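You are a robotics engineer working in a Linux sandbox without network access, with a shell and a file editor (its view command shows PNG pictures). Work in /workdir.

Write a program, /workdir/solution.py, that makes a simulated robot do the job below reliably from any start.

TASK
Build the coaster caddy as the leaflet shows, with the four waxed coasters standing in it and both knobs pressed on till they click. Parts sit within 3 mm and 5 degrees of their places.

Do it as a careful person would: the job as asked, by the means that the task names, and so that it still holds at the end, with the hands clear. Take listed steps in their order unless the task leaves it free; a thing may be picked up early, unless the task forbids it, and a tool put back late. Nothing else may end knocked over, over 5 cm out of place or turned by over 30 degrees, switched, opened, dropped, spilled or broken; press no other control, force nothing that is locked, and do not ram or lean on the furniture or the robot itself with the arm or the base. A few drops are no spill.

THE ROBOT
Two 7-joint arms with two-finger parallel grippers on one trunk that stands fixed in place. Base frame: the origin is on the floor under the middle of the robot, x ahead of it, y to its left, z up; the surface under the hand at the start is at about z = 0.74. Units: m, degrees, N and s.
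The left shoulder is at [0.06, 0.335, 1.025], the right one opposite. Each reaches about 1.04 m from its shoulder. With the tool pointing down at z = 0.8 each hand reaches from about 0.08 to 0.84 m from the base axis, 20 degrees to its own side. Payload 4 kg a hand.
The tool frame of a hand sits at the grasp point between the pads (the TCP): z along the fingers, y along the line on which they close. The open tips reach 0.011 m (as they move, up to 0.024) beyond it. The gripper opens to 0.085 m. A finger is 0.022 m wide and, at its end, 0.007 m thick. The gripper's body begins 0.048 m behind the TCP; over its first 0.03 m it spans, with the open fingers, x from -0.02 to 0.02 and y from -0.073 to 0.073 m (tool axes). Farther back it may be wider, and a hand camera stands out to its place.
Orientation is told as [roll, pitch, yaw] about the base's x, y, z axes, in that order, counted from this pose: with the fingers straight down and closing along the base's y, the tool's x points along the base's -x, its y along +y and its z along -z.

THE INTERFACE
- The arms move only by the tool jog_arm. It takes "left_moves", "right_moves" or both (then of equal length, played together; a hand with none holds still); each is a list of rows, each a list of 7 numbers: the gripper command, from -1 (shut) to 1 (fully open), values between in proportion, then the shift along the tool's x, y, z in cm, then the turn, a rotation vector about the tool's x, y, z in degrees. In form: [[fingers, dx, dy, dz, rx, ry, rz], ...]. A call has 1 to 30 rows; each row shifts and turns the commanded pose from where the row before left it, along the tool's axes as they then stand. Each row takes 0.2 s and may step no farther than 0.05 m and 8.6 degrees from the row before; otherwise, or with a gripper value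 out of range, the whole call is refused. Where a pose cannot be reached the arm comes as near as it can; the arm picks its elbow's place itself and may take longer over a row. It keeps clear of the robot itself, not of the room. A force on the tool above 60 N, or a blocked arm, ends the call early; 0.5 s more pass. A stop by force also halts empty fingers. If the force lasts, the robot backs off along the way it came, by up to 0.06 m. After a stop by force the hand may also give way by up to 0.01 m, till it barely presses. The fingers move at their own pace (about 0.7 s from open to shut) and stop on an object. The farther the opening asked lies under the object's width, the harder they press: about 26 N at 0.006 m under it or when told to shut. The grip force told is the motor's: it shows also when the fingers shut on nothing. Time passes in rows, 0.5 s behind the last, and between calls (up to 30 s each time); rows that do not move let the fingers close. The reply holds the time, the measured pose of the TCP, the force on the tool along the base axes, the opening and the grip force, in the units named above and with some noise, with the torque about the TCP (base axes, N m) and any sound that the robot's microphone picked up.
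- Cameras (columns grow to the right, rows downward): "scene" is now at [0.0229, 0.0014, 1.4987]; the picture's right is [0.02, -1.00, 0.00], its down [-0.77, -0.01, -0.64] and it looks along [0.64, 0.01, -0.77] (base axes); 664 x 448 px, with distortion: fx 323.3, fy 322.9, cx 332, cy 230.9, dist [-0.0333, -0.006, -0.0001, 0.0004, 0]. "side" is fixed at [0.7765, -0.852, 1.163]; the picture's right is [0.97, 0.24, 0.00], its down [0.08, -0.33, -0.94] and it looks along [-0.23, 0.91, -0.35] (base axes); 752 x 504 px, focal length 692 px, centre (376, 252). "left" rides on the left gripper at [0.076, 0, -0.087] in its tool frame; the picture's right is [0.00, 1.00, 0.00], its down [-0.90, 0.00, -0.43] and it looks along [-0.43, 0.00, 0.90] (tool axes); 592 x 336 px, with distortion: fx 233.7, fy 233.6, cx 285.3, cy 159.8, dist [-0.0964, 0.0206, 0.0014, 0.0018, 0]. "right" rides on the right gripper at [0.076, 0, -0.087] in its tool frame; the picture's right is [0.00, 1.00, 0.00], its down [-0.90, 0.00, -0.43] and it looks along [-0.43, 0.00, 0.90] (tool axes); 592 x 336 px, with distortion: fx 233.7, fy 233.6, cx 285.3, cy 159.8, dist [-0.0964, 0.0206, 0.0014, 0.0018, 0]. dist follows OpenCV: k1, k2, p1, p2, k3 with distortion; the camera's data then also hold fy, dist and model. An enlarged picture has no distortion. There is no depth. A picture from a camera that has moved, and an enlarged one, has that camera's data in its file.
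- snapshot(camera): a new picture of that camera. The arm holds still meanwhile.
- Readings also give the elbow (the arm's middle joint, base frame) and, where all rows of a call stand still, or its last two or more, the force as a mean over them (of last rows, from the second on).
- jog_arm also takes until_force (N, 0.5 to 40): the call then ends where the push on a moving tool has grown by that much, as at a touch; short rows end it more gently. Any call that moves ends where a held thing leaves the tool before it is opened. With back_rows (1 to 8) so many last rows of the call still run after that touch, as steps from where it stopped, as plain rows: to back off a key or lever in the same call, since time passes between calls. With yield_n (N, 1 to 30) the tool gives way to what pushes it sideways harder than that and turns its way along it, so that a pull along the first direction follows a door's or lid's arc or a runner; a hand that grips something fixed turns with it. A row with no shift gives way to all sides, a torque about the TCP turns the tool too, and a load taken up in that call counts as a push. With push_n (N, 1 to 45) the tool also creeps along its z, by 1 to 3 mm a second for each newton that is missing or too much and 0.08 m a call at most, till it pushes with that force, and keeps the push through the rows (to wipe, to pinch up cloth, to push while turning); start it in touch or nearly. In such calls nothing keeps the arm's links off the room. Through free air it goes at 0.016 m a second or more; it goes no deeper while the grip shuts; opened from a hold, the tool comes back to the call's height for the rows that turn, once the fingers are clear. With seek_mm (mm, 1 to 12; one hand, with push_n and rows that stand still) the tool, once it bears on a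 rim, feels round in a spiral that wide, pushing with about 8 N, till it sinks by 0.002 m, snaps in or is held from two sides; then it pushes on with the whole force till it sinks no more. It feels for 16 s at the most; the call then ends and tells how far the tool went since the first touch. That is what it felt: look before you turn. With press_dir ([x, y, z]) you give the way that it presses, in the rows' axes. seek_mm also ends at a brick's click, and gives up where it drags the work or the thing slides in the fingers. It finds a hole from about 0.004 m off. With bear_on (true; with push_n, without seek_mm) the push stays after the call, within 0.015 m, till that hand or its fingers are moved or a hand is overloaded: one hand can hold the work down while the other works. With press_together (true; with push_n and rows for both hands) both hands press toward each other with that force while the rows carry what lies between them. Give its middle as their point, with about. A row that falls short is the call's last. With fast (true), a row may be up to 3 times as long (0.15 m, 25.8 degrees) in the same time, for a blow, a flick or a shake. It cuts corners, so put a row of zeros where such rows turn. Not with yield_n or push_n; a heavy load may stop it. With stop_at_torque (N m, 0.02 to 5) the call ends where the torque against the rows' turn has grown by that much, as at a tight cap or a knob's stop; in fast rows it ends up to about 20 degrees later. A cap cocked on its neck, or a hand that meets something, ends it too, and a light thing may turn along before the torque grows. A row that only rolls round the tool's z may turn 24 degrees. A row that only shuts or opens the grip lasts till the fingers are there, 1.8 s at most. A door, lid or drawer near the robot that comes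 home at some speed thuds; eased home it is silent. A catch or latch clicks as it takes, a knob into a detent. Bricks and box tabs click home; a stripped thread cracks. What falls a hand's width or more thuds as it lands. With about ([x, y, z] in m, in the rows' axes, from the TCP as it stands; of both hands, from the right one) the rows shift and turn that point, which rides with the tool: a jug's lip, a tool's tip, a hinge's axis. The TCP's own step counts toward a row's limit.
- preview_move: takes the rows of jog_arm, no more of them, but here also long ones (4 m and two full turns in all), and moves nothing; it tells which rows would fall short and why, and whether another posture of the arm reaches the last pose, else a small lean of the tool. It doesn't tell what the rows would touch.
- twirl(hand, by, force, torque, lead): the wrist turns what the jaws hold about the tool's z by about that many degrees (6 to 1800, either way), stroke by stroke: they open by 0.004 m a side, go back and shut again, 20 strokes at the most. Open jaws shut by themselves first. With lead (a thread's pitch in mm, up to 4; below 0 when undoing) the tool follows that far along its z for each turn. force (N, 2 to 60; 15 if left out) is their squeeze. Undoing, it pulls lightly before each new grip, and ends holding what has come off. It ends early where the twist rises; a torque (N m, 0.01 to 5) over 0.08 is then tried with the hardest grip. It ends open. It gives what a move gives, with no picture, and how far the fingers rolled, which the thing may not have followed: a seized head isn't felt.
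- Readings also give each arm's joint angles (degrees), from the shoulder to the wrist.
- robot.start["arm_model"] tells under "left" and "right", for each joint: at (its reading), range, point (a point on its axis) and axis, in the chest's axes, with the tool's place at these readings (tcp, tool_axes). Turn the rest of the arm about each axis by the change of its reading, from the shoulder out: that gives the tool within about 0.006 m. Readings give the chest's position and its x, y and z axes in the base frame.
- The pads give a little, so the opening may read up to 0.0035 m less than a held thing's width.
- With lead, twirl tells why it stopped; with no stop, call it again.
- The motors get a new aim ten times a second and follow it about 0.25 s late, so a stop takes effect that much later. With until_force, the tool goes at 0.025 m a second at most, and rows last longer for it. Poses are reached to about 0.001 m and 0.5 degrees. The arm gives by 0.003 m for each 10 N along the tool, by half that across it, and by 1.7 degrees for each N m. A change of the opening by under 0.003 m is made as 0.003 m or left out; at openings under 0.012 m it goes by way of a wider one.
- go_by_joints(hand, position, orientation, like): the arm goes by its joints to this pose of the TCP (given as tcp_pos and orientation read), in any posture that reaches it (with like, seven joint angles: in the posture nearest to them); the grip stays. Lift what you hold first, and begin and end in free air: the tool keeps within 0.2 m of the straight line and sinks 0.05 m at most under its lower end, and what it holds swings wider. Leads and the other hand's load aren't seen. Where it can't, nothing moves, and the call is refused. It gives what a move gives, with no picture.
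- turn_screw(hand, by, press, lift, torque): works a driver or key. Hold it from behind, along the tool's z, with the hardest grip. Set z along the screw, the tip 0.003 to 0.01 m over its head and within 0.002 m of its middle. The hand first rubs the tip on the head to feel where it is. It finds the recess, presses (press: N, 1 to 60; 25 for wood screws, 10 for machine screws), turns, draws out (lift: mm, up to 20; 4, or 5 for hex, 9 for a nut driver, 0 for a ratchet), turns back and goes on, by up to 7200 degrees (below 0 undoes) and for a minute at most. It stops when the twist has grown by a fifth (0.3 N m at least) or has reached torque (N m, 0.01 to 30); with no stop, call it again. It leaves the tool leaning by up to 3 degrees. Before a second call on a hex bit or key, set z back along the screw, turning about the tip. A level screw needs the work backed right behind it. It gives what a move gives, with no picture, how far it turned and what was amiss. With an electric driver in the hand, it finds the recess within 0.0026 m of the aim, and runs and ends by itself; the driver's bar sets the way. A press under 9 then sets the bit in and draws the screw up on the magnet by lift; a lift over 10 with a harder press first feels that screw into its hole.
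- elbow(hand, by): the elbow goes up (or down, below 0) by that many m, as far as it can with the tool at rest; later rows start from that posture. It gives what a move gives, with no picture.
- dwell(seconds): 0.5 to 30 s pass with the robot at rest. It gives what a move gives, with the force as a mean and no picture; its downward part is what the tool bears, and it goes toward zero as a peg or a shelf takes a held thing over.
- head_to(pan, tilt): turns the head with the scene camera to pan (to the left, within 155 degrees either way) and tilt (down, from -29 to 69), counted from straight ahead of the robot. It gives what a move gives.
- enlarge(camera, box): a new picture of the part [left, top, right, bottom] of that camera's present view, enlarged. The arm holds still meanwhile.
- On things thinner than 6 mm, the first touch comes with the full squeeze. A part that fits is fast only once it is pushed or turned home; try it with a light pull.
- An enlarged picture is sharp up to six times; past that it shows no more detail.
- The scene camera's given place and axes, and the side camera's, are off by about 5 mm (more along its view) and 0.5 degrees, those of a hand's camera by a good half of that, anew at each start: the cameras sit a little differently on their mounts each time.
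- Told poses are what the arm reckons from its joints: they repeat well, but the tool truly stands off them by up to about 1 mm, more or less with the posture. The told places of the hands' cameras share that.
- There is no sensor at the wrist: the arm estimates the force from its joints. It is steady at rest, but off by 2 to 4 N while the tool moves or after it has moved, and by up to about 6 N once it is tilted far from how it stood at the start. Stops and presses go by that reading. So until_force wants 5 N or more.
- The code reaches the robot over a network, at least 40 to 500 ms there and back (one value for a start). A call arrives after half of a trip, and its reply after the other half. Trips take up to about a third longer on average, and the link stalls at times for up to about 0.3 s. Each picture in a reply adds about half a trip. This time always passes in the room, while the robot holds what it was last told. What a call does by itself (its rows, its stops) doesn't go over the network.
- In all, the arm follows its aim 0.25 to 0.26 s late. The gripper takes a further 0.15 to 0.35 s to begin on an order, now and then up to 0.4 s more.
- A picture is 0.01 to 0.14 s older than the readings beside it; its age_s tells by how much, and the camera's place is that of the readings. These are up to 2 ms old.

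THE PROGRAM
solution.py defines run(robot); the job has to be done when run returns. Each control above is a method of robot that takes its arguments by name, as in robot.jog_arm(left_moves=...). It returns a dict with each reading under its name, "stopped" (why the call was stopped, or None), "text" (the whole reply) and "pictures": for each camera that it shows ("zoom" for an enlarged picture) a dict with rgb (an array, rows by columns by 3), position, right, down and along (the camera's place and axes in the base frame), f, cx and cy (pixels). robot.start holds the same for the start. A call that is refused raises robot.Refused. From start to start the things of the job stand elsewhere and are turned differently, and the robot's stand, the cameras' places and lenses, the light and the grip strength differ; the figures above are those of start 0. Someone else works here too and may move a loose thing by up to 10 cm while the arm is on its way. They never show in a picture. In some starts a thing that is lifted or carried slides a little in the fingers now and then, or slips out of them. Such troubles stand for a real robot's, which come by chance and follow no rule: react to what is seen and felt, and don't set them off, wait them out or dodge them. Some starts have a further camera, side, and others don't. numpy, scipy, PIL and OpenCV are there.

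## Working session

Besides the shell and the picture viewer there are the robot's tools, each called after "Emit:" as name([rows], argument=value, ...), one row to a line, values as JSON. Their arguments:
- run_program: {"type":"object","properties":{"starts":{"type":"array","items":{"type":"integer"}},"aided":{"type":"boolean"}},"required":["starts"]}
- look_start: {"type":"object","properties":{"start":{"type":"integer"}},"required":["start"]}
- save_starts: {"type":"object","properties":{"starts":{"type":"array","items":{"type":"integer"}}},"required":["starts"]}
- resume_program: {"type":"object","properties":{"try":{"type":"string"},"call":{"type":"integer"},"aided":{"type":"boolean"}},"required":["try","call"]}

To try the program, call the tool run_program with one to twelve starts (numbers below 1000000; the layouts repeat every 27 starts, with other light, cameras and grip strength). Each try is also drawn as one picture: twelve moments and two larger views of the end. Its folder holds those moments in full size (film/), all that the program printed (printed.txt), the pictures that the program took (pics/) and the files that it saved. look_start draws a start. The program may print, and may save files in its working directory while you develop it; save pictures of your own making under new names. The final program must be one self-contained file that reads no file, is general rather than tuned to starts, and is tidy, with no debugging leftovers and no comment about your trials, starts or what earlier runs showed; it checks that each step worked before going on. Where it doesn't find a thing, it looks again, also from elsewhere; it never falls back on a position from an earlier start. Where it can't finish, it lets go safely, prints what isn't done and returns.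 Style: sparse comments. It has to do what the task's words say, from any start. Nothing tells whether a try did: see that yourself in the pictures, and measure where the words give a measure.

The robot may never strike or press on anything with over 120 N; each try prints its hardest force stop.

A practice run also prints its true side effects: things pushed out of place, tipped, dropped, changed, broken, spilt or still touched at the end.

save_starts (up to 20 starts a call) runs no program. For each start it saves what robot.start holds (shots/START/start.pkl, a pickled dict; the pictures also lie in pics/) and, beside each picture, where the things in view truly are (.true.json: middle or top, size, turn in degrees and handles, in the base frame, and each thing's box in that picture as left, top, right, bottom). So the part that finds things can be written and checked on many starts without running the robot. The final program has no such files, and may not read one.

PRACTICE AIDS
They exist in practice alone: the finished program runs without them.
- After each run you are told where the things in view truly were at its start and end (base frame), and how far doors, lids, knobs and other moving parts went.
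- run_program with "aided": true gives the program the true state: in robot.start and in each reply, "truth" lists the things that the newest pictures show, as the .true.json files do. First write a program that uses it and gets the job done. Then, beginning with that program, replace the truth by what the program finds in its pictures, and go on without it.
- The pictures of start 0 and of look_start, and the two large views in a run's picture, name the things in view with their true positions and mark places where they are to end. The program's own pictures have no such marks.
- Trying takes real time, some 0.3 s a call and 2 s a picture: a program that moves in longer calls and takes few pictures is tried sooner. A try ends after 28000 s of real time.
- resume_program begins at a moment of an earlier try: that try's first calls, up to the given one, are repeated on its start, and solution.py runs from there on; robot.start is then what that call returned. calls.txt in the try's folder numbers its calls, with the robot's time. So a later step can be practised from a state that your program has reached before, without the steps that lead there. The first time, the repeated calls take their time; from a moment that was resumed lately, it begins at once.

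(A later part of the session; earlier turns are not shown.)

```bash
cd /workdir && sed -n 54,200p runs/060_start127/log.txt | grep -v "      true" | cut -c1-200 | awk 'NR<48 || NR>120'
```

```text
 100 PLAN end piece Grip left cost 4.00 part (829.0 -141.9 760.0 | [ 0.   0.  45.1]) grip (0.0 19.8 134.0 | [-0. 45. 90.]) rock 0 seat (66.0 0.0 0.0 | [ 0.  0. 90.]) 0
 100   #32 preview every row is in reach
 102   #33 t73 l 1  [0.1295, 0.7496, 1.0804] [-0.1, 0.3, 129.9] F [0.1, -0.2, 0.5] w 0.0851 J [-66  16  20  82  -6  83 137]  
 108   #34 t80 l 27  [0.6888, 0.0323, 0.9704] [-0.9, 36.7, 133.6] F [-1.0, 1.0, -1.2] w 0.0851 J [ 12  37 -11  82 -18  30  40]  
 111   #35 t83 l 6  [0.8147, -0.1287, 0.9583] [0.1, 45.0, 135.3] F [-0.4, 2.0, -2.1] w 0.0851 J [ 25  60  -5  41 -16  37  28]  
 114   #37 snapshot left
 114     fit check_part sup 0.90 m 0.69 n 136 chg [-1.89 -2.07 -0.8  -0.09  0.12 -0.  ] (827.1 -143.9 759.2 | [-0.1  0.1 -0. ])
 114     fit check_part sup 0.90 m 0.70 n 136 chg [ 0.12 -0.09 -0.8  -0.1   0.11 -0.  ] (827.1 -144.0 759.2 | [-0.1  0.1 -0. ])
 114     fit check_part sup 0.25 m 0.18 n 24 chg [-0.38 -0.17  0.01 -0.    0.   -0.  ] (836.5 -264.2 740.0 | [-0.  0. -0.])
 114     fit check_part sup 1.00 m 0.85 n 24 chg [ 0.05 -0.09 -0.37 -0.04 -0.01 -0.  ] (840.9 -256.1 739.6 | [-0. -0.  0.])
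 116   #38 t87 l 4  [0.8128, -0.1299, 0.9578] [0.1, 45.0, 135.3] F [-0.2, 0.6, -2.1] w 0.0464 J [ 26  60  -4  42 -16  37  27]  
 120   #39 t90 l 13 {'until_force': 10} [0.8125, -0.1304, 0.8929] [0.2, 45.0, 135.3] F [1.2, 0.6, -1.3] w 0.0464 J [ 25  63  -7  46 -16  29  31]  
 122   #40 t92 l 2  [0.8126, -0.1299, 0.8932] [0.1, 45.0, 134.8] F [-0.2, 0.2, -1.3] w 0.0301 J [ 24  63  -7  46 -16  29  31]  
 126   #42 snapshot left
 136   #43 t100 l 27  [0.6932, 0.031, 0.9239] [0.2, 45.0, -151.9] F [0.3, -0.6, -0.7] w 0.0301 J [ 71  65  71  71 -27  47 -50]  
 138   #44 t101 l 1  [0.6867, 0.0396, 0.9242] [0.0, 45.3, -145.4] F [0.5, 0.6, -1.2] w 0.0301 J [ 71  68  73  67 -26  54 -57]  
 140   #45 t102 l 1 {'until_force': 9} [0.6868, 0.0392, 0.9228] [0.0, 45.3, -145.4] F [1.2, -0.1, -1.0] w 0.0301 J [ 71  68  73  67 -26  54 -57]  
 143   #47 snapshot left
 143     held [ 1 ] weight 1.07
 143     fit sight sup 0.87 m 0.67 n 90 chg [-0.    0.16 -0.   -0.03 -0.   -0.39] (687.0 39.1 922.8 | [179.6 -45.3  35.2])
 143     fit check_base sup 0.97 m 0.73 n 171 chg [-0.47  1.65 -1.7   0.04 -0.04 -0.05] (649.3 14.9 758.3 | [ 0. -0. -0.])
 143       HELD true-believed [ 0.4 -0.2 -2.7] tilt 0 rel [ 2.4 -0.7 -2.7]
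 147   #48 t106 l 9 {'until_force': 7} [0.6865, 0.0411, 0.9087] [0.0, 45.3, -145.4] F [1.4, -0.6, -0.1] w 0.0301 J [ 71  69  73  68 -27  52 -57]  
 147       at [-0.4  -0.44] h 15.6
 151   #49 t109 l 19 {'until_force': 7} [0.6867, 0.041, 0.9086] [-0.1, 45.4, -145.5] F [1.8, -0.4, 0.7] w 0.0301 J [ 71  69  73  68 -26  52 -57] STOP stopped in row 8 (left hand): F
 151       at [-0.45 -0.78] h 15.5
 154   #50 t111 l 5 {'until_force': 7} [0.6853, 0.0408, 0.9088] [0.4, 45.0, -145.1] F [1.5, -1.0, -1.0] w 0.0301 J [ 71  68  72  69 -27  52 -57]  
 154       at [-0.62  1.41] h 15.6
 158   #51 t113 l 19 {'until_force': 7} [0.6859, 0.0417, 0.9086] [0.1, 45.3, -145.3] F [1.5, -0.4, 0.0] w 0.0301 J [ 71  68  72  69 -26  52 -57] STOP stopped in row 9 (left hand): F
 158       at [ 0.28 -0.29] h 15.5
 163   #52 t115 l 5 {'until_force': 7} [0.6856, 0.0406, 0.9092] [0.1, 44.6, -145.3] F [-0.8, 0.3, -0.3] w 0.0301 J [ 71  68  72  68 -26  52 -57]  
 163       at [-0.46  2.21] h 15.9
 167   #53 t118 l 19 {'until_force': 7} [0.6864, 0.0418, 0.9091] [0.2, 44.8, -145.3] F [-0.6, 0.0, 0.5] w 0.0301 J [ 71  68  72  69 -26  52 -57] STOP stopped in row 9 (left hand): F
 167       at [-0.11  0.4 ] h 15.8
 170   #54 t119 l 5 {'until_force': 7} [0.6846, 0.0408, 0.9092] [0.2, 44.8, -145.3] F [-1.0, -0.4, -0.6] w 0.0301 J [ 71  68  72  69 -26  52 -57]  
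 170       at [0.09 2.45] h 15.9
 174   #55 t122 l 19 {'until_force': 7} [0.6855, 0.0419, 0.909] [0.2, 44.9, -145.2] F [-0.4, -0.1, 0.4] w 0.0301 J [ 71  68  72  69 -26  52 -57] STOP stopped in row 9 (left hand): F
 174       at [0.51 0.85] h 15.8
 177   #56 t124 l 5 {'until_force': 7} [0.687, 0.041, 0.909] [0.2, 44.8, -145.3] F [-0.7, 0.0, -0.2] w 0.0301 J [ 71  68  72  68 -26  52 -58]  
 177       at [-1.11  0.37] h 15.7
 180   #57 t126 l 19 {'until_force': 7} [0.6871, 0.0403, 0.9088] [0.3, 44.9, -145.2] F [-1.0, 0.3, 1.0] w 0.0301 J [ 71  68  72  68 -26  52 -58] STOP stopped in row 8 (left hand): F
 180       at [-1.9   0.45] h 15.6
 184   #58 t128 l 6 {'until_force': 7} [0.6866, 0.0431, 0.9089] [0.2, 44.8, -145.3] F [-0.1, 0.1, -0.1] w 0.0301 J [ 71  68  72  69 -26  52 -57]  
 184       at [ 0.84 -0.5 ] h 15.6
 187   #59 t130 l 19 {'until_force': 7} [0.6868, 0.0432, 0.9088] [0.1, 44.9, -145.3] F [0.1, 0.4, 0.2] w 0.0301 J [ 71  68  72  69 -26  52 -58] STOP stopped in row 9 (left hand): F
 187       at [ 1.   -0.95] h 15.6
 190   #60 t132 l 6 {'until_force': 7} [0.6855, 0.0409, 0.9089] [0.2, 44.8, -145.3] F [0.3, 0.7, 0.3] w 0.0301 J [ 71  68  72  68 -26  52 -58]  
 296   #97 t200 l 3  [0.6848, 0.0454, 0.9226] [0.0, 44.9, -145.4] F [-0.1, 0.0, -0.8] w 0.0301 J [ 71  66  71  69 -24  52 -58]  
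 299   #98 t201 l 3  [0.6848, 0.0448, 0.9254] [0.0, 44.9, -145.4] F [0.2, 0.2, -1.6] w 0.0301 J [ 71  66  71  68 -24  53 -58]  
 301   #99 t202 l 1 {'until_force': 9} [0.6845, 0.0446, 0.9227] [-0.1, 45.0, -145.5] F [0.1, -0.3, -0.7] w 0.0301 J [ 71  66  71  69 -24  53 -58]  
 303   #101 snapshot left
 303     SLIDE [ 0 ] weight 1.07
 303 TROUBLE the end piece slid in the fingers
 303       HELD true-believed [ 1.3  3.6 -4.8] tilt 5 rel [ 5.6  3.1 -4.7]
 320   #102 preview every row is in reach
 329   #103 t218 l 27  [0.7255, -0.2277, 0.9346] [-1.1, 45.1, 133.4] F [-1.2, -0.1, -2.2] w 0.0301 J [ 42  57  10  52 -26  28  25]  
 331   #104 t220 l 5  [0.7543, -0.2682, 0.927] [-1.2, 45.1, 133.4] F [-0.4, -0.4, -1.4] w 0.0301 J [ 43  67  15  32 -25  38  17]  
 338   #105 t226 l 27 {'until_force': 12} [0.7566, -0.2702, 0.8898] [-1.1, 46.3, 133.5] F [0.7, 2.4, 8.5] w 0.0301 J [ 43  68  15  36 -29  32  21]  
 341   #106 t228 l 2  [0.7565, -0.2703, 0.8899] [-1.1, 46.3, 133.6] F [0.2, 1.5, -1.9] w 0.0419 J [ 43  68  15  36 -29  32  21]  
 344   #107 t230 l 9  [0.7547, -0.2697, 0.9452] [-1.4, 45.0, 133.4] F [-1.1, 0.7, -2.1] w 0.0419 J [ 43  67  17  29 -26  42  16]  
 344 STATE at call 107
 347   #108 preview every row is in reach
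 348   #109 t233 l 1  [0.7546, -0.2698, 0.9468] [-1.3, 45.0, 133.4] F [-0.8, 1.1, -2.3] w 0.0419 J [ 43  67  17  29 -26  42  16]  
 355   #110 t240 l 27  [0.309, 0.5423, 1.0373] [-0.4, 10.5, 130.8] F [-1.3, 1.3, -0.6] w 0.0851 J [-23   4  30 105 -13  73 106]  
 358   #111 t242 l 8  [0.1298, 0.7506, 1.0812] [-0.1, -0.1, 129.8] F [-1.5, 0.2, -1.5] w 0.0851 J [-48  19  47  83 -14  84 145]  
 359   #112 preview every row is in reach
 359 PLAN end piece Grip right cost 3.56 part (768.1 -283.3 753.5 | [ 0.   0.  44.5]) grip (0.0 16.5 135.8 | [-0. 30. 90.]) rock 0 seat (66.0 0.0 0.0 | [ 0.  0. 90.]) 0
 360   #113 preview every row is in reach
 361   #114 t245 r 1  [0.1295, -0.7503, 1.0799] [0.1, 0.0, -130.0] F [0.3, 0.8, -0.3] w 0.0851 J [-79  16   2  82  -1  83 132]  
 367   #115 t250 r 23  [0.7558, -0.2715, 0.9529] [0.5, 30.0, 134.5] F [0.2, 0.0, 0.0] w 0.0851 J [ 19  48   7  58  24  61 -70]  
 370   #117 snapshot right
 370     fit check_part sup 1.00 m 0.73 n 24 chg [-0.39 -2.61 -0.47  0.04  0.04  0.  ] (711.8 -214.4 739.5 | [0. 0. 0.])
 370     fit check_part sup 1.00 m 0.73 n 24 chg [-0.36  1.36 -0.45  0.04  0.04  0.  ] (711.8 -214.5 739.5 | [0. 0. 0.])
 370     fit check_part sup 0.44 m 0.28 n 16 chg [-0.61  0.14  0.05 -0.    0.01 -0.  ] (840.3 -256.0 740.1 | [-0.  0.  0.])
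```

```bash
cd /workdir && sed -n '/^def locate/,/^def engraving/p' dev/p2_vision.py; sed -n '/^def wood_share/,/^def /p' dev/p2_vision.py; sed -n 163,232p runs/060_start136/log.txt | grep "snapshot\|locate\|fit check_part"; cat dev/view.py tmp/ld.py
```

```text
def locate(pictures, shape, wood, starts, screens, same_wood):
    """The best fit of a part that lies in any way, from pictures of several sides and poses to start from."""
    centre = pose(shape.middle())
    centred = shape.moved(inverse(centre))
    evidence = [Evidence(picture, centred, wood, screens, same_wood) for picture in pictures]

    def tried(T):
        guess = fit(pictures, Guess(centred, T, spread(5, 5, 5, 8, 5, 5)), screens, 0.003)
        guess.score = np.mean([e.rate(guess.T[None]) for e in evidence]) * guess.match ** 0.5
        return guess

    chosen = []
    for T in climb(evidence, starts @ centre):
        chosen += [T] if len(chosen) < 6 and all(centred.apart(T, other) > 0.005 for other in chosen) else []
    guesses = sorted(map(tried, chosen), key=lambda guess: -guess.score)
    guesses += [tried(guess.T @ pose(yaw=yaw, roll=roll)) for guess, yaw, roll in product(guesses[:2], (0, 180), range(0, 360, 45))]
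    best = max(guesses, key=lambda guess: guess.score)
    best.shape, best.T = shape, best.T @ inverse(centre)
    return best


def engraving(pictures, T, screens):
def wood_share(picture, shape, wood, screens):
    core = probes(shape)[0]
    core = core[picture.inside(picture.project(core)) & ~picture.hidden(core, screens)]
    return likeness(picture, picture.woods[wood], core, np.zeros((1, 3)))[0] if len(core) > 5 else 0.0


class Watch:
    """The outline of a held part's ends as it shows just after the grasp."""

    def __init__(self, picture, placed, screens):
        marks = picture.visible(placed, screens)
        view = picture.eye - marks["at"]
        marks = marks[(marks["n1"] * view).sum(1) * (marks["n2"] * view).sum(1) < 0]
        pixels, _, across = picture.normals(marks)
        sink = ((picture.project(marks["at"] - MM * UP) - pixels) * across).sum(1)
        inward = ((picture.project(marks["at"] - MM * (marks["n1"] + marks["n2"])) - pixels) * across).sum(1)
        _, found, strength = picture.edges_near(marks, 3)
        best = np.arange(len(marks)), strength.argmax(1)
        self.ends = Shape(marks=[marks]).moved(inverse(picture.T))
        self.at, self.sink, self.inward = found[best], sink, np.sign(inward)
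        self.weight = (sink * self.inward > 0.5) * abs(sink) * marks["share"] * ramp(strength[best], 0.03, 0.1)

    def slid(self, picture, allowed):
        """Whether a later picture shows that they have sunk by more than the allowed mm."""
        if self.weight.sum() < 0.3:
            return False
        marks = self.ends.moved(picture.T).marks
        across, found, strength = picture.edges_near(marks, 14)
        sunk = (found - self.at[:, None]) / np.where(self.weight > 0, self.sink, 1)[:, None]
        edge_there = (strength * ((sunk > -1.5) & (sunk < allowed))).max(1) > 0.03
        within = picture.project(marks["at"]) + across * (self.at + allowed * self.sink + 2 * self.inward)[:, None]
        wood_there = sample(picture.woods["pale"] + picture.woods["walnut"], within[None])[0]
        return min(np.average(there, weights=self.weight) for there in (edge_there, wood_there)) < 0.25


class Evidence:
    """Rates many poses of a part at once, by the edges and the wood in a picture that known things don't explain."""

    def __init__(self, picture, shape, wood, screens, same_wood):
        self.picture, self.depth = picture, picture.depth(screens).ravel()
        known, marks = np.zeros_like(picture.edges), picture.visible(screens, Shape())
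        pixels, along, across = picture.normals(marks)
        for turn, step in product((-1, 0, 1), (-1.3, 0, 1.3)):
            x, y = np.clip(pixels + step * along, 0, picture.size - 1).round().astype(int).T
            known[(direction_of(*across.T) + turn) % 8, y, x] = 1
        self.edges = picture.edges * (1 - 0.8 * np.array([cv2.dilate(layer, np.ones((5, 5))) for layer in known]))
        wood = cv2.morphologyEx(picture.woods[wood], cv2.MORPH_CLOSE, np.ones((7, 7)))
        self.new = cv2.erode(picture.without(wood, same_wood), np.ones((3, 3)))
        self.wood = np.maximum(wood, ramp(picture.rgb[..., 1], 55, 40))  # shaded faces have no colour
        weights = np.cumsum(shape.marks["share"] * np.where(shape.marks["smooth"], 0.1, 1.0))
        marks = shape.marks[np.searchsorted(weights, np.linspace(0.5, 71.5, 72) / 72 * weights[-1])]
        self.at, self.along, self.n1, self.n2 = (marks[name].T.astype(np.float32) for name in ("at", "along", "n1", "n2"))
        self.sharp = ~marks["smooth"]

    def focus(self, blur):
        layers = widened(self.edges, blur)
        self.layers = (layers - cv2.GaussianBlur(layers.mean(0), (0, 0), 8) - 0.1).ravel()
        wood, new = widened([self.wood, self.new], blur + 3)
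        self.colour = (wood - 1 + 0.15 * new).ravel()

    def rate(self, poses):
        picture = self.picture
        seen = (inverse(picture.T) @ poses).astype(np.float32)
        R, t = seen[:, :3, :3], seen[:, :3, 3:]
        (x, y, z), (u, v, w) = (R @ self.at + t).swapaxes(0, 1), (R @ self.along).swapaxes(0, 1)
        eye = -(R * t).sum(1)
        f1, f2 = (eye @ n > (n * self.at).sum(0) for n in (self.n1, self.n2))
        x, y = x / np.maximum(z, 0.01), y / np.maximum(z, 0.01)
        r = np.minimum(x * x + y * y, 2.5)
        gain = 1 + r * (float(picture.lens[0]) + r * float(picture.lens[1]))
        i, j = ((a * gain * float(f) + float(c + 0.5)).astype(np.int32) for a, f, c in zip((x, y), picture.focal, picture.middle))
        width, height = picture.size.tolist()
        index = (j * width + i).clip(0, width * height - 1)
        free = (i > 0) & (i < width) & (j > 0) & (j < height) & (z < self.depth.take(index) + 0.004)
        edge = self.layers.take(direction_of(v - y * w, x * w - u) * (width * height) + index)
        facing = (f1 ^ f2) | (f1 & self.sharp)
        return (self.colour.take(index) * free).mean(1) + (edge * (facing & free)).sum(1) / (facing.sum(1) + 2)


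def climb(evidence, poses):
 309   #104 snapshot right
 320   #110 snapshot right
 329   #116 snapshot right
 340   #122 snapshot right
 347   locate score 0.14 match 0.50 n 509 (371.6 -16.9 742.8 | [84.1 -0.3 96.3])
 368   #128 snapshot right
 368     fit check_part sup 0.97 m 0.83 n 94 chg [ 0.42  0.21 -0.31 -0.04 -0.01 -0.01] (372.0 -16.7 744.7 | [-0. -0. -0.])
 368     fit check_part sup 0.97 m 0.83 n 94 chg [ 0.42  0.21 -0.31 -0.04 -0.01 -0.01] (372.0 -16.7 744.7 | [-0. -0. -0.])
 384   #134 snapshot right
 441   #147 snapshot right
 441     fit check_part sup 1.00 m 0.97 n 26 chg [ 0.32 -0.96 -0.48  0.01  0.02  0.  ] (382.4 -259.2 739.5 | [0. 0. 0.])
 441     fit check_part sup 1.00 m 0.97 n 26 chg [ 0.32 -0.96 -0.48  0.01  0.02  0.  ] (382.4 -259.2 739.5 | [0. 0. 0.])
 441     fit check_part sup 0.48 m 0.25 n 140 chg [-0.   -0.21 -0.16  0.01  0.01 -0.58] (541.5 -310.6 744.8 | [ 0.   0.  -0.6])
 442     fit check_part sup 0.82 m 0.63 n 142 chg [ 0.11  0.38 -0.66 -0.04  0.02  0.24] (541.6 -326.0 744.3 | [-0.   0.   0.2])
# view.py RUN N [N...]: pictures with the believed world drawn in
exec(open('/workdir/dev/h.py').read())
def load(run,n):
    st=pickle.load(open(f'/workdir/runs/{run}/p{n:03d}.pkl','rb'))
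    hand=total(finger_shape(w).moved(T) for s,T,w in st['hand'] if s==st['tag'])
    return st,Picture(st['data'],st['T'],hand)
def shapes_of(st):
    sh=[]
    if st['base'] is not None: sh.append((SHAPES['base']+total(SHAPES[n].moved(T) for n,T in st['fitted'])).moved(st['base']))
    sh.append(total(SHAPES[n].moved(T) for n,T,_ in st['loose'])+total(SHAPES[n].moved(T) for n,T in st['fixed'].items()))
    if st['held']:
        T=[T for s,T,w in st['hand'] if s==st['held'][0]][0]; sh.append(SHAPES[st['held'][1]].moved(T@st['held'][2]))
    return sh
if __name__=='__main__':
    ims=[]; k=float(os.environ.get('K',2))
    for n in sys.argv[2:]:
        st,p=load(sys.argv[1],int(n)); ims.append(draw(p,[] if os.environ.get('RAW') else shapes_of(st),k=k))
    save('/workdir/tmp/o.png',ims,int(os.environ.get('C',1)))
exec(open('/workdir/dev/h.py').read())
class Rb:
    Refused=KeyError
    def preview_move(s,**k): return {'text':''}
KN={k.name:k for k in STEPS}
def load(run,call,n):
    r=Rb(); r.start=pickle.load(open(f'/workdir/shots/{n%27}/start.pkl','rb'))
    job=Job(r); b=job.bench
    st=pickle.load(open(f'/workdir/runs/{run}/s{call:03d}.pkl','rb'))
    b.base, b.fixed, b.rough, b.keep_off = st["base"], st["fixed"], st["rough"], Shape([Solid(*q) for q in st["keep_off"]])
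    b.row = st["row"]
    job.spot = st.get("spot"); b.loose = [Part(KN[n], *r) for n, *r in st["loose"]]; b.fitted = [Part(KN[n], T) for n, T in st["fitted"]]
    for a in job.arms: a.T=a.aim=a.rest; a.joints=[0]*6+[180-a.winding(a.rest)]
    return job
def P(T): return "(%.1f %.1f %.1f | %s)" % (*(T[:3, 3] * 1000), np.round(Rotation.from_matrix(T[:3, :3]).as_euler("xyz", degrees=True), 1))
```

```bash
cd /workdir && K=1.2 C=2 python3 dev/view.py 060_start136 104 110 116 122 128 147; cat dev/h.py
```

```text
exec(open('/workdir/dev/lib.py').read().replace('os.path.abspath(__file__)','"/workdir/dev/x"'))
```

View /workdir/tmp/o.png

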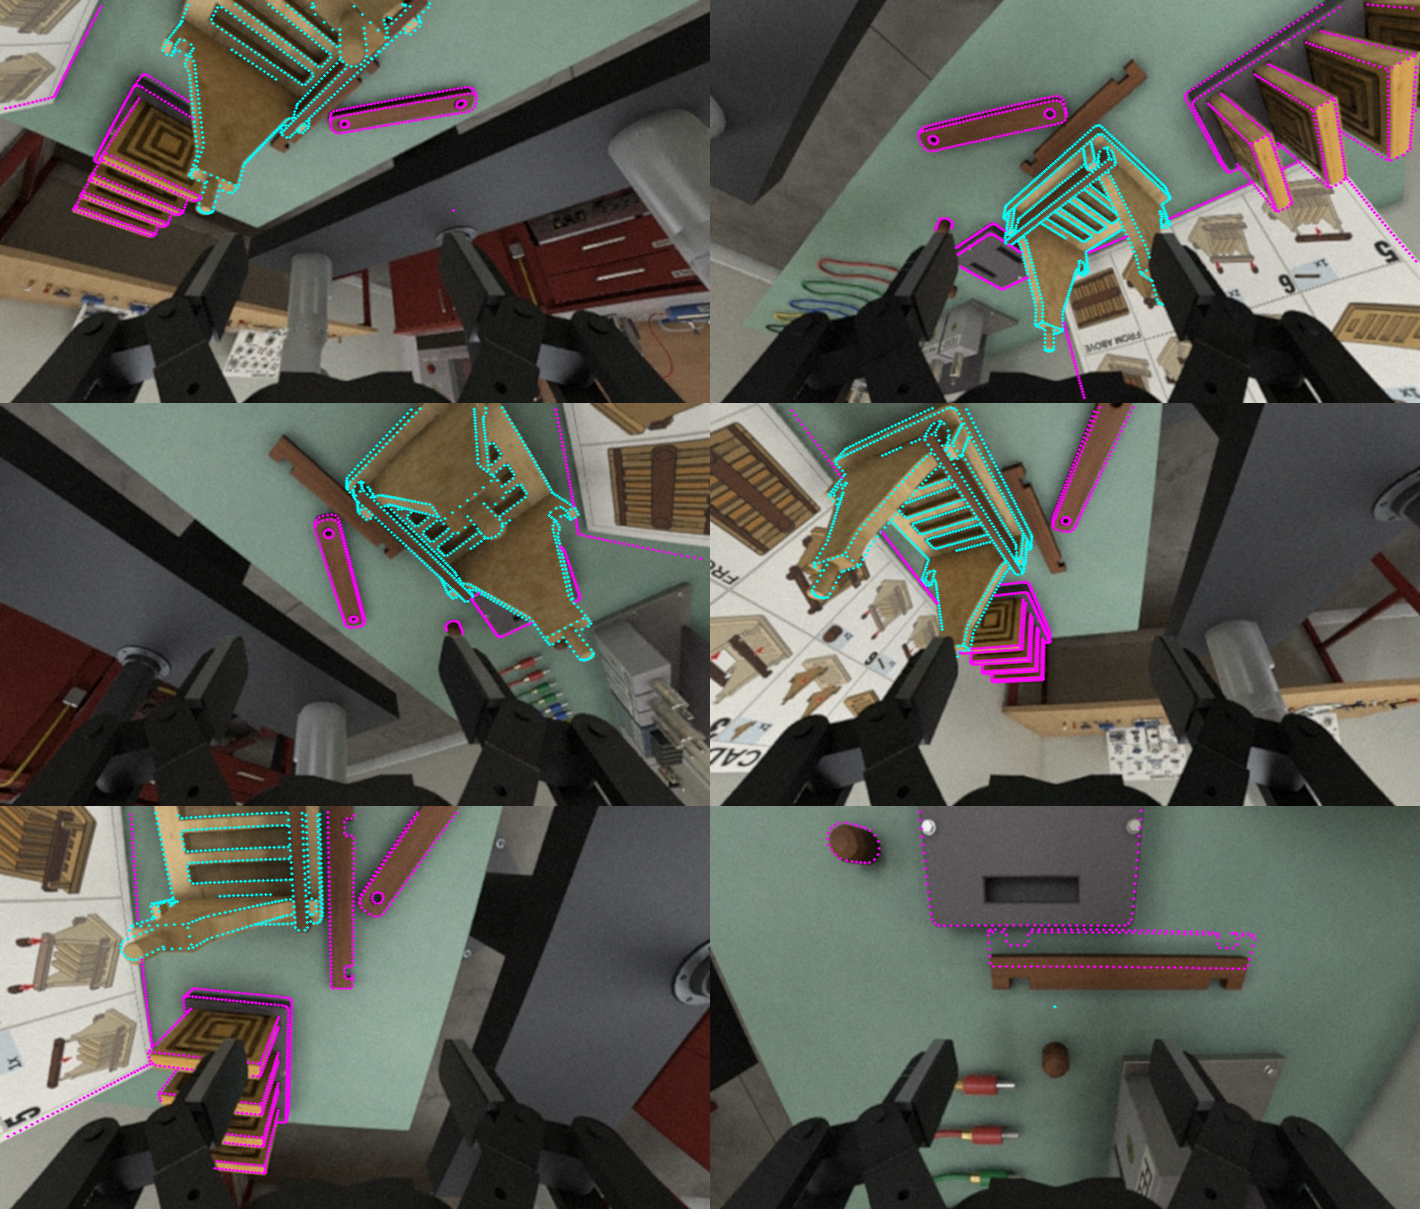

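```bash
cd /workdir && sed -n 54,185p runs/060_start127/log.txt | grep -A1 "STOP\|HELD" | grep " at \|HELD" | awk '{$1="";print}' | tr '\n' ';'; grep calibrate runs/060_start127/log.txt; sed -n 200,216p runs/060_start136/log.txt | cut -c1-200; sed -n '/^def refit/,/^def /p;/^def fit/,/^def /p' dev/p2_vision.py
```

```text
 HELD true-believed [ 0.4 -0.2 -2.7] tilt 0 rel [ 2.4 -0.7 -2.7]; at [-0.45 -0.78] h 15.5; at [ 0.28 -0.29] h 15.5; at [-0.11 0.4 ] h 15.8; at [0.51 0.85] h 15.8; at [-1.9 0.45] h 15.6; at [ 1. -0.95] h 15.6; at [-0.37 1.34] h 15.7; at [ 1.7 -0.47] h 15.6; at [-0.8 -2.51] h 15.6; at [-1.09 -1.34] h 15.6; HELD true-believed [ 0.9 3.2 -4.9] tilt 3 rel [ 5.2 2.7 -4.9]; HELD true-believed [ 1.3 3.6 -4.8] tilt 5 rel [ 5.6 3.1 -4.7];   0 calibrate left 0.93 [-0.7  -4.69  4.24  0.04 -0.09 -0.08]
   1 calibrate right 0.92 [-3.06 -0.55  5.55  0.01  0.   -0.01]
 368     fit check_part sup 0.97 m 0.83 n 94 chg [ 0.42  0.21 -0.31 -0.04 -0.01 -0.01] (372.0 -16.7 744.7 | [-0. -0. -0.])
 370   #129 t256 r 5  [0.3779, 0.0243, 0.9162] [0.0, -0.1, 96.4] F [-0.5, -2.0, 1.1] w 0.0384 J [  52   30    7   92   -4   58 -128]  
 377   #130 t262 r 27 {'until_force': 10} [0.3787, 0.0245, 0.7852] [0.1, -0.1, 96.4] F [0.7, 0.0, -1.6] w 0.0384 J [  52   42    6  100   -6   39 -126]  
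 378   #131 t264 r 4 {'until_force': 10} [0.3781, 0.0244, 0.7658] [0.1, -0.1, 96.4] F [-1.8, 2.5, 0.5] w 0.0384 J [  52   44    6  100   -7   36 -126]  
 381   #132 t266 r 2  [0.3781, 0.0243, 0.7658] [0.1, -0.1, 96.4] F [-2.0, 2.2, 0.6] w 0.0219 J [  52   44    6  100   -7   36 -126]  
 384   #134 snapshot right
 395   #135 preview every row is in reach
 403   #136 t277 r 27  [0.3489, -0.1148, 0.8059] [0.0, -0.3, 103.4] F [0.2, 3.0, 0.3] w 0.0219 J [  38   30    3  122   -3   29 -110]  
 414   #137 t283 r 27  [0.4913, -0.3107, 0.8035] [-0.1, 0.0, -97.4] F [-0.8, -1.9, -0.6] w 0.0219 J [-26  44 -43 107  42  46  42]  
 420   #138 t287 r 14  [0.5814, -0.3105, 0.8031] [0.2, 0.0, -0.1] F [-1.0, 0.9, -1.2] w 0.0219 J [-30  62 -63  88  58  68 135]  
 424   #139 t290 r 25 {'until_force': 6} [0.5818, -0.3105, 0.7851] [0.2, 0.0, -0.2] F [-0.5, 2.0, 2.6] w 0.0219 J [-29  64 -62  88  60  66 134] STOP stopped in row 12 (right hand): F
 426   #140 t292 r 2  [0.5819, -0.3106, 0.7851] [0.2, 0.0, -0.2] F [-0.2, 2.1, 2.3] w 0.0339 J [-29  64 -62  88  60  66 134]  
 429   #141 t294 r 9  [0.5821, -0.3103, 0.8554] [0.2, -0.1, -0.2] F [-1.7, 2.3, -0.3] w 0.0339 J [-30  58 -66  85  54  72 138]  
 429 STATE at call 141
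 432   #142 preview every row is in reach
 432 PLAN rail Pivot right cost 0.12 part (541.5 -310.4 745.0 | [90.  0. -0.]) grip (-44.5 22.5 43.6 | [  0. -86. -90.]) rock 0 seat False 0.0
 432   #143 preview every row is in reach
def fit(pictures, guess, screens=Shape(), reach=0.004):
    """Moves the guess till its edges lie on the pictures' edges."""
    prior = guess.spread ** -2.0
    for window in [reach * 0.55 ** k for k in range(9) if reach * 0.55 ** k > 0.001] + [0.001, 0.0008]:
        placed = guess.placed()
        table = np.vstack([measure(picture, guess.T, placed, screens, window) for picture in pictures])
        levers, (found, strength, noise, width, share) = table[:, :6], table[:, 6:].T
        clear = strength ** 2 / (strength ** 2 + 0.03 ** 2)
        move = np.zeros(6)
        for soft in (3.0, 2.0, 1.5, 1.5):
            miss = (found - levers @ move) / (soft * np.maximum(noise, width / 3))
            weight = clear * share / noise ** 2 / (1 + miss ** 2) ** 2
            move = np.linalg.solve(levers.T @ (levers * weight[:, None]) + np.diag(prior),
                                   levers.T @ (weight * found) - prior * guess.change)
        guess.T, guess.change = guess.T @ twist(move), guess.change + move
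    guess.seen = len(table)
    if guess.seen:
        guess.support = np.mean((strength > 0.02) & (abs(found) < 2.5 * noise))
        guess.match = np.average(clear * np.exp(-0.25 * (found / noise) ** 2), weights=share)
    return guess


def search(picture, shape, T, span, turn, screens=Shape(), step=0.002):
def refit(picture, shape, T, screens, span, turn):
    """Fits a shape that lies level, within this span and turn of T."""
    upright = pose(T[:3, 3])
    guess = Guess(shape.moved(inverse(upright) @ T), upright, spread(5, 5, 0.7, 0.2, 0.2, 2 if turn else 0))
    if span:
        guess.T = search(picture, guess.shape, upright, span, turn, screens)[1]
    fit([picture], guess, screens, 0.003)
    guess.shape, guess.T = shape, pose((*guess.T[:2, 3], T[2, 3]), heading(guess.T)) @ inverse(upright) @ T
    return guess


def shown(picture, shape, screens):
```

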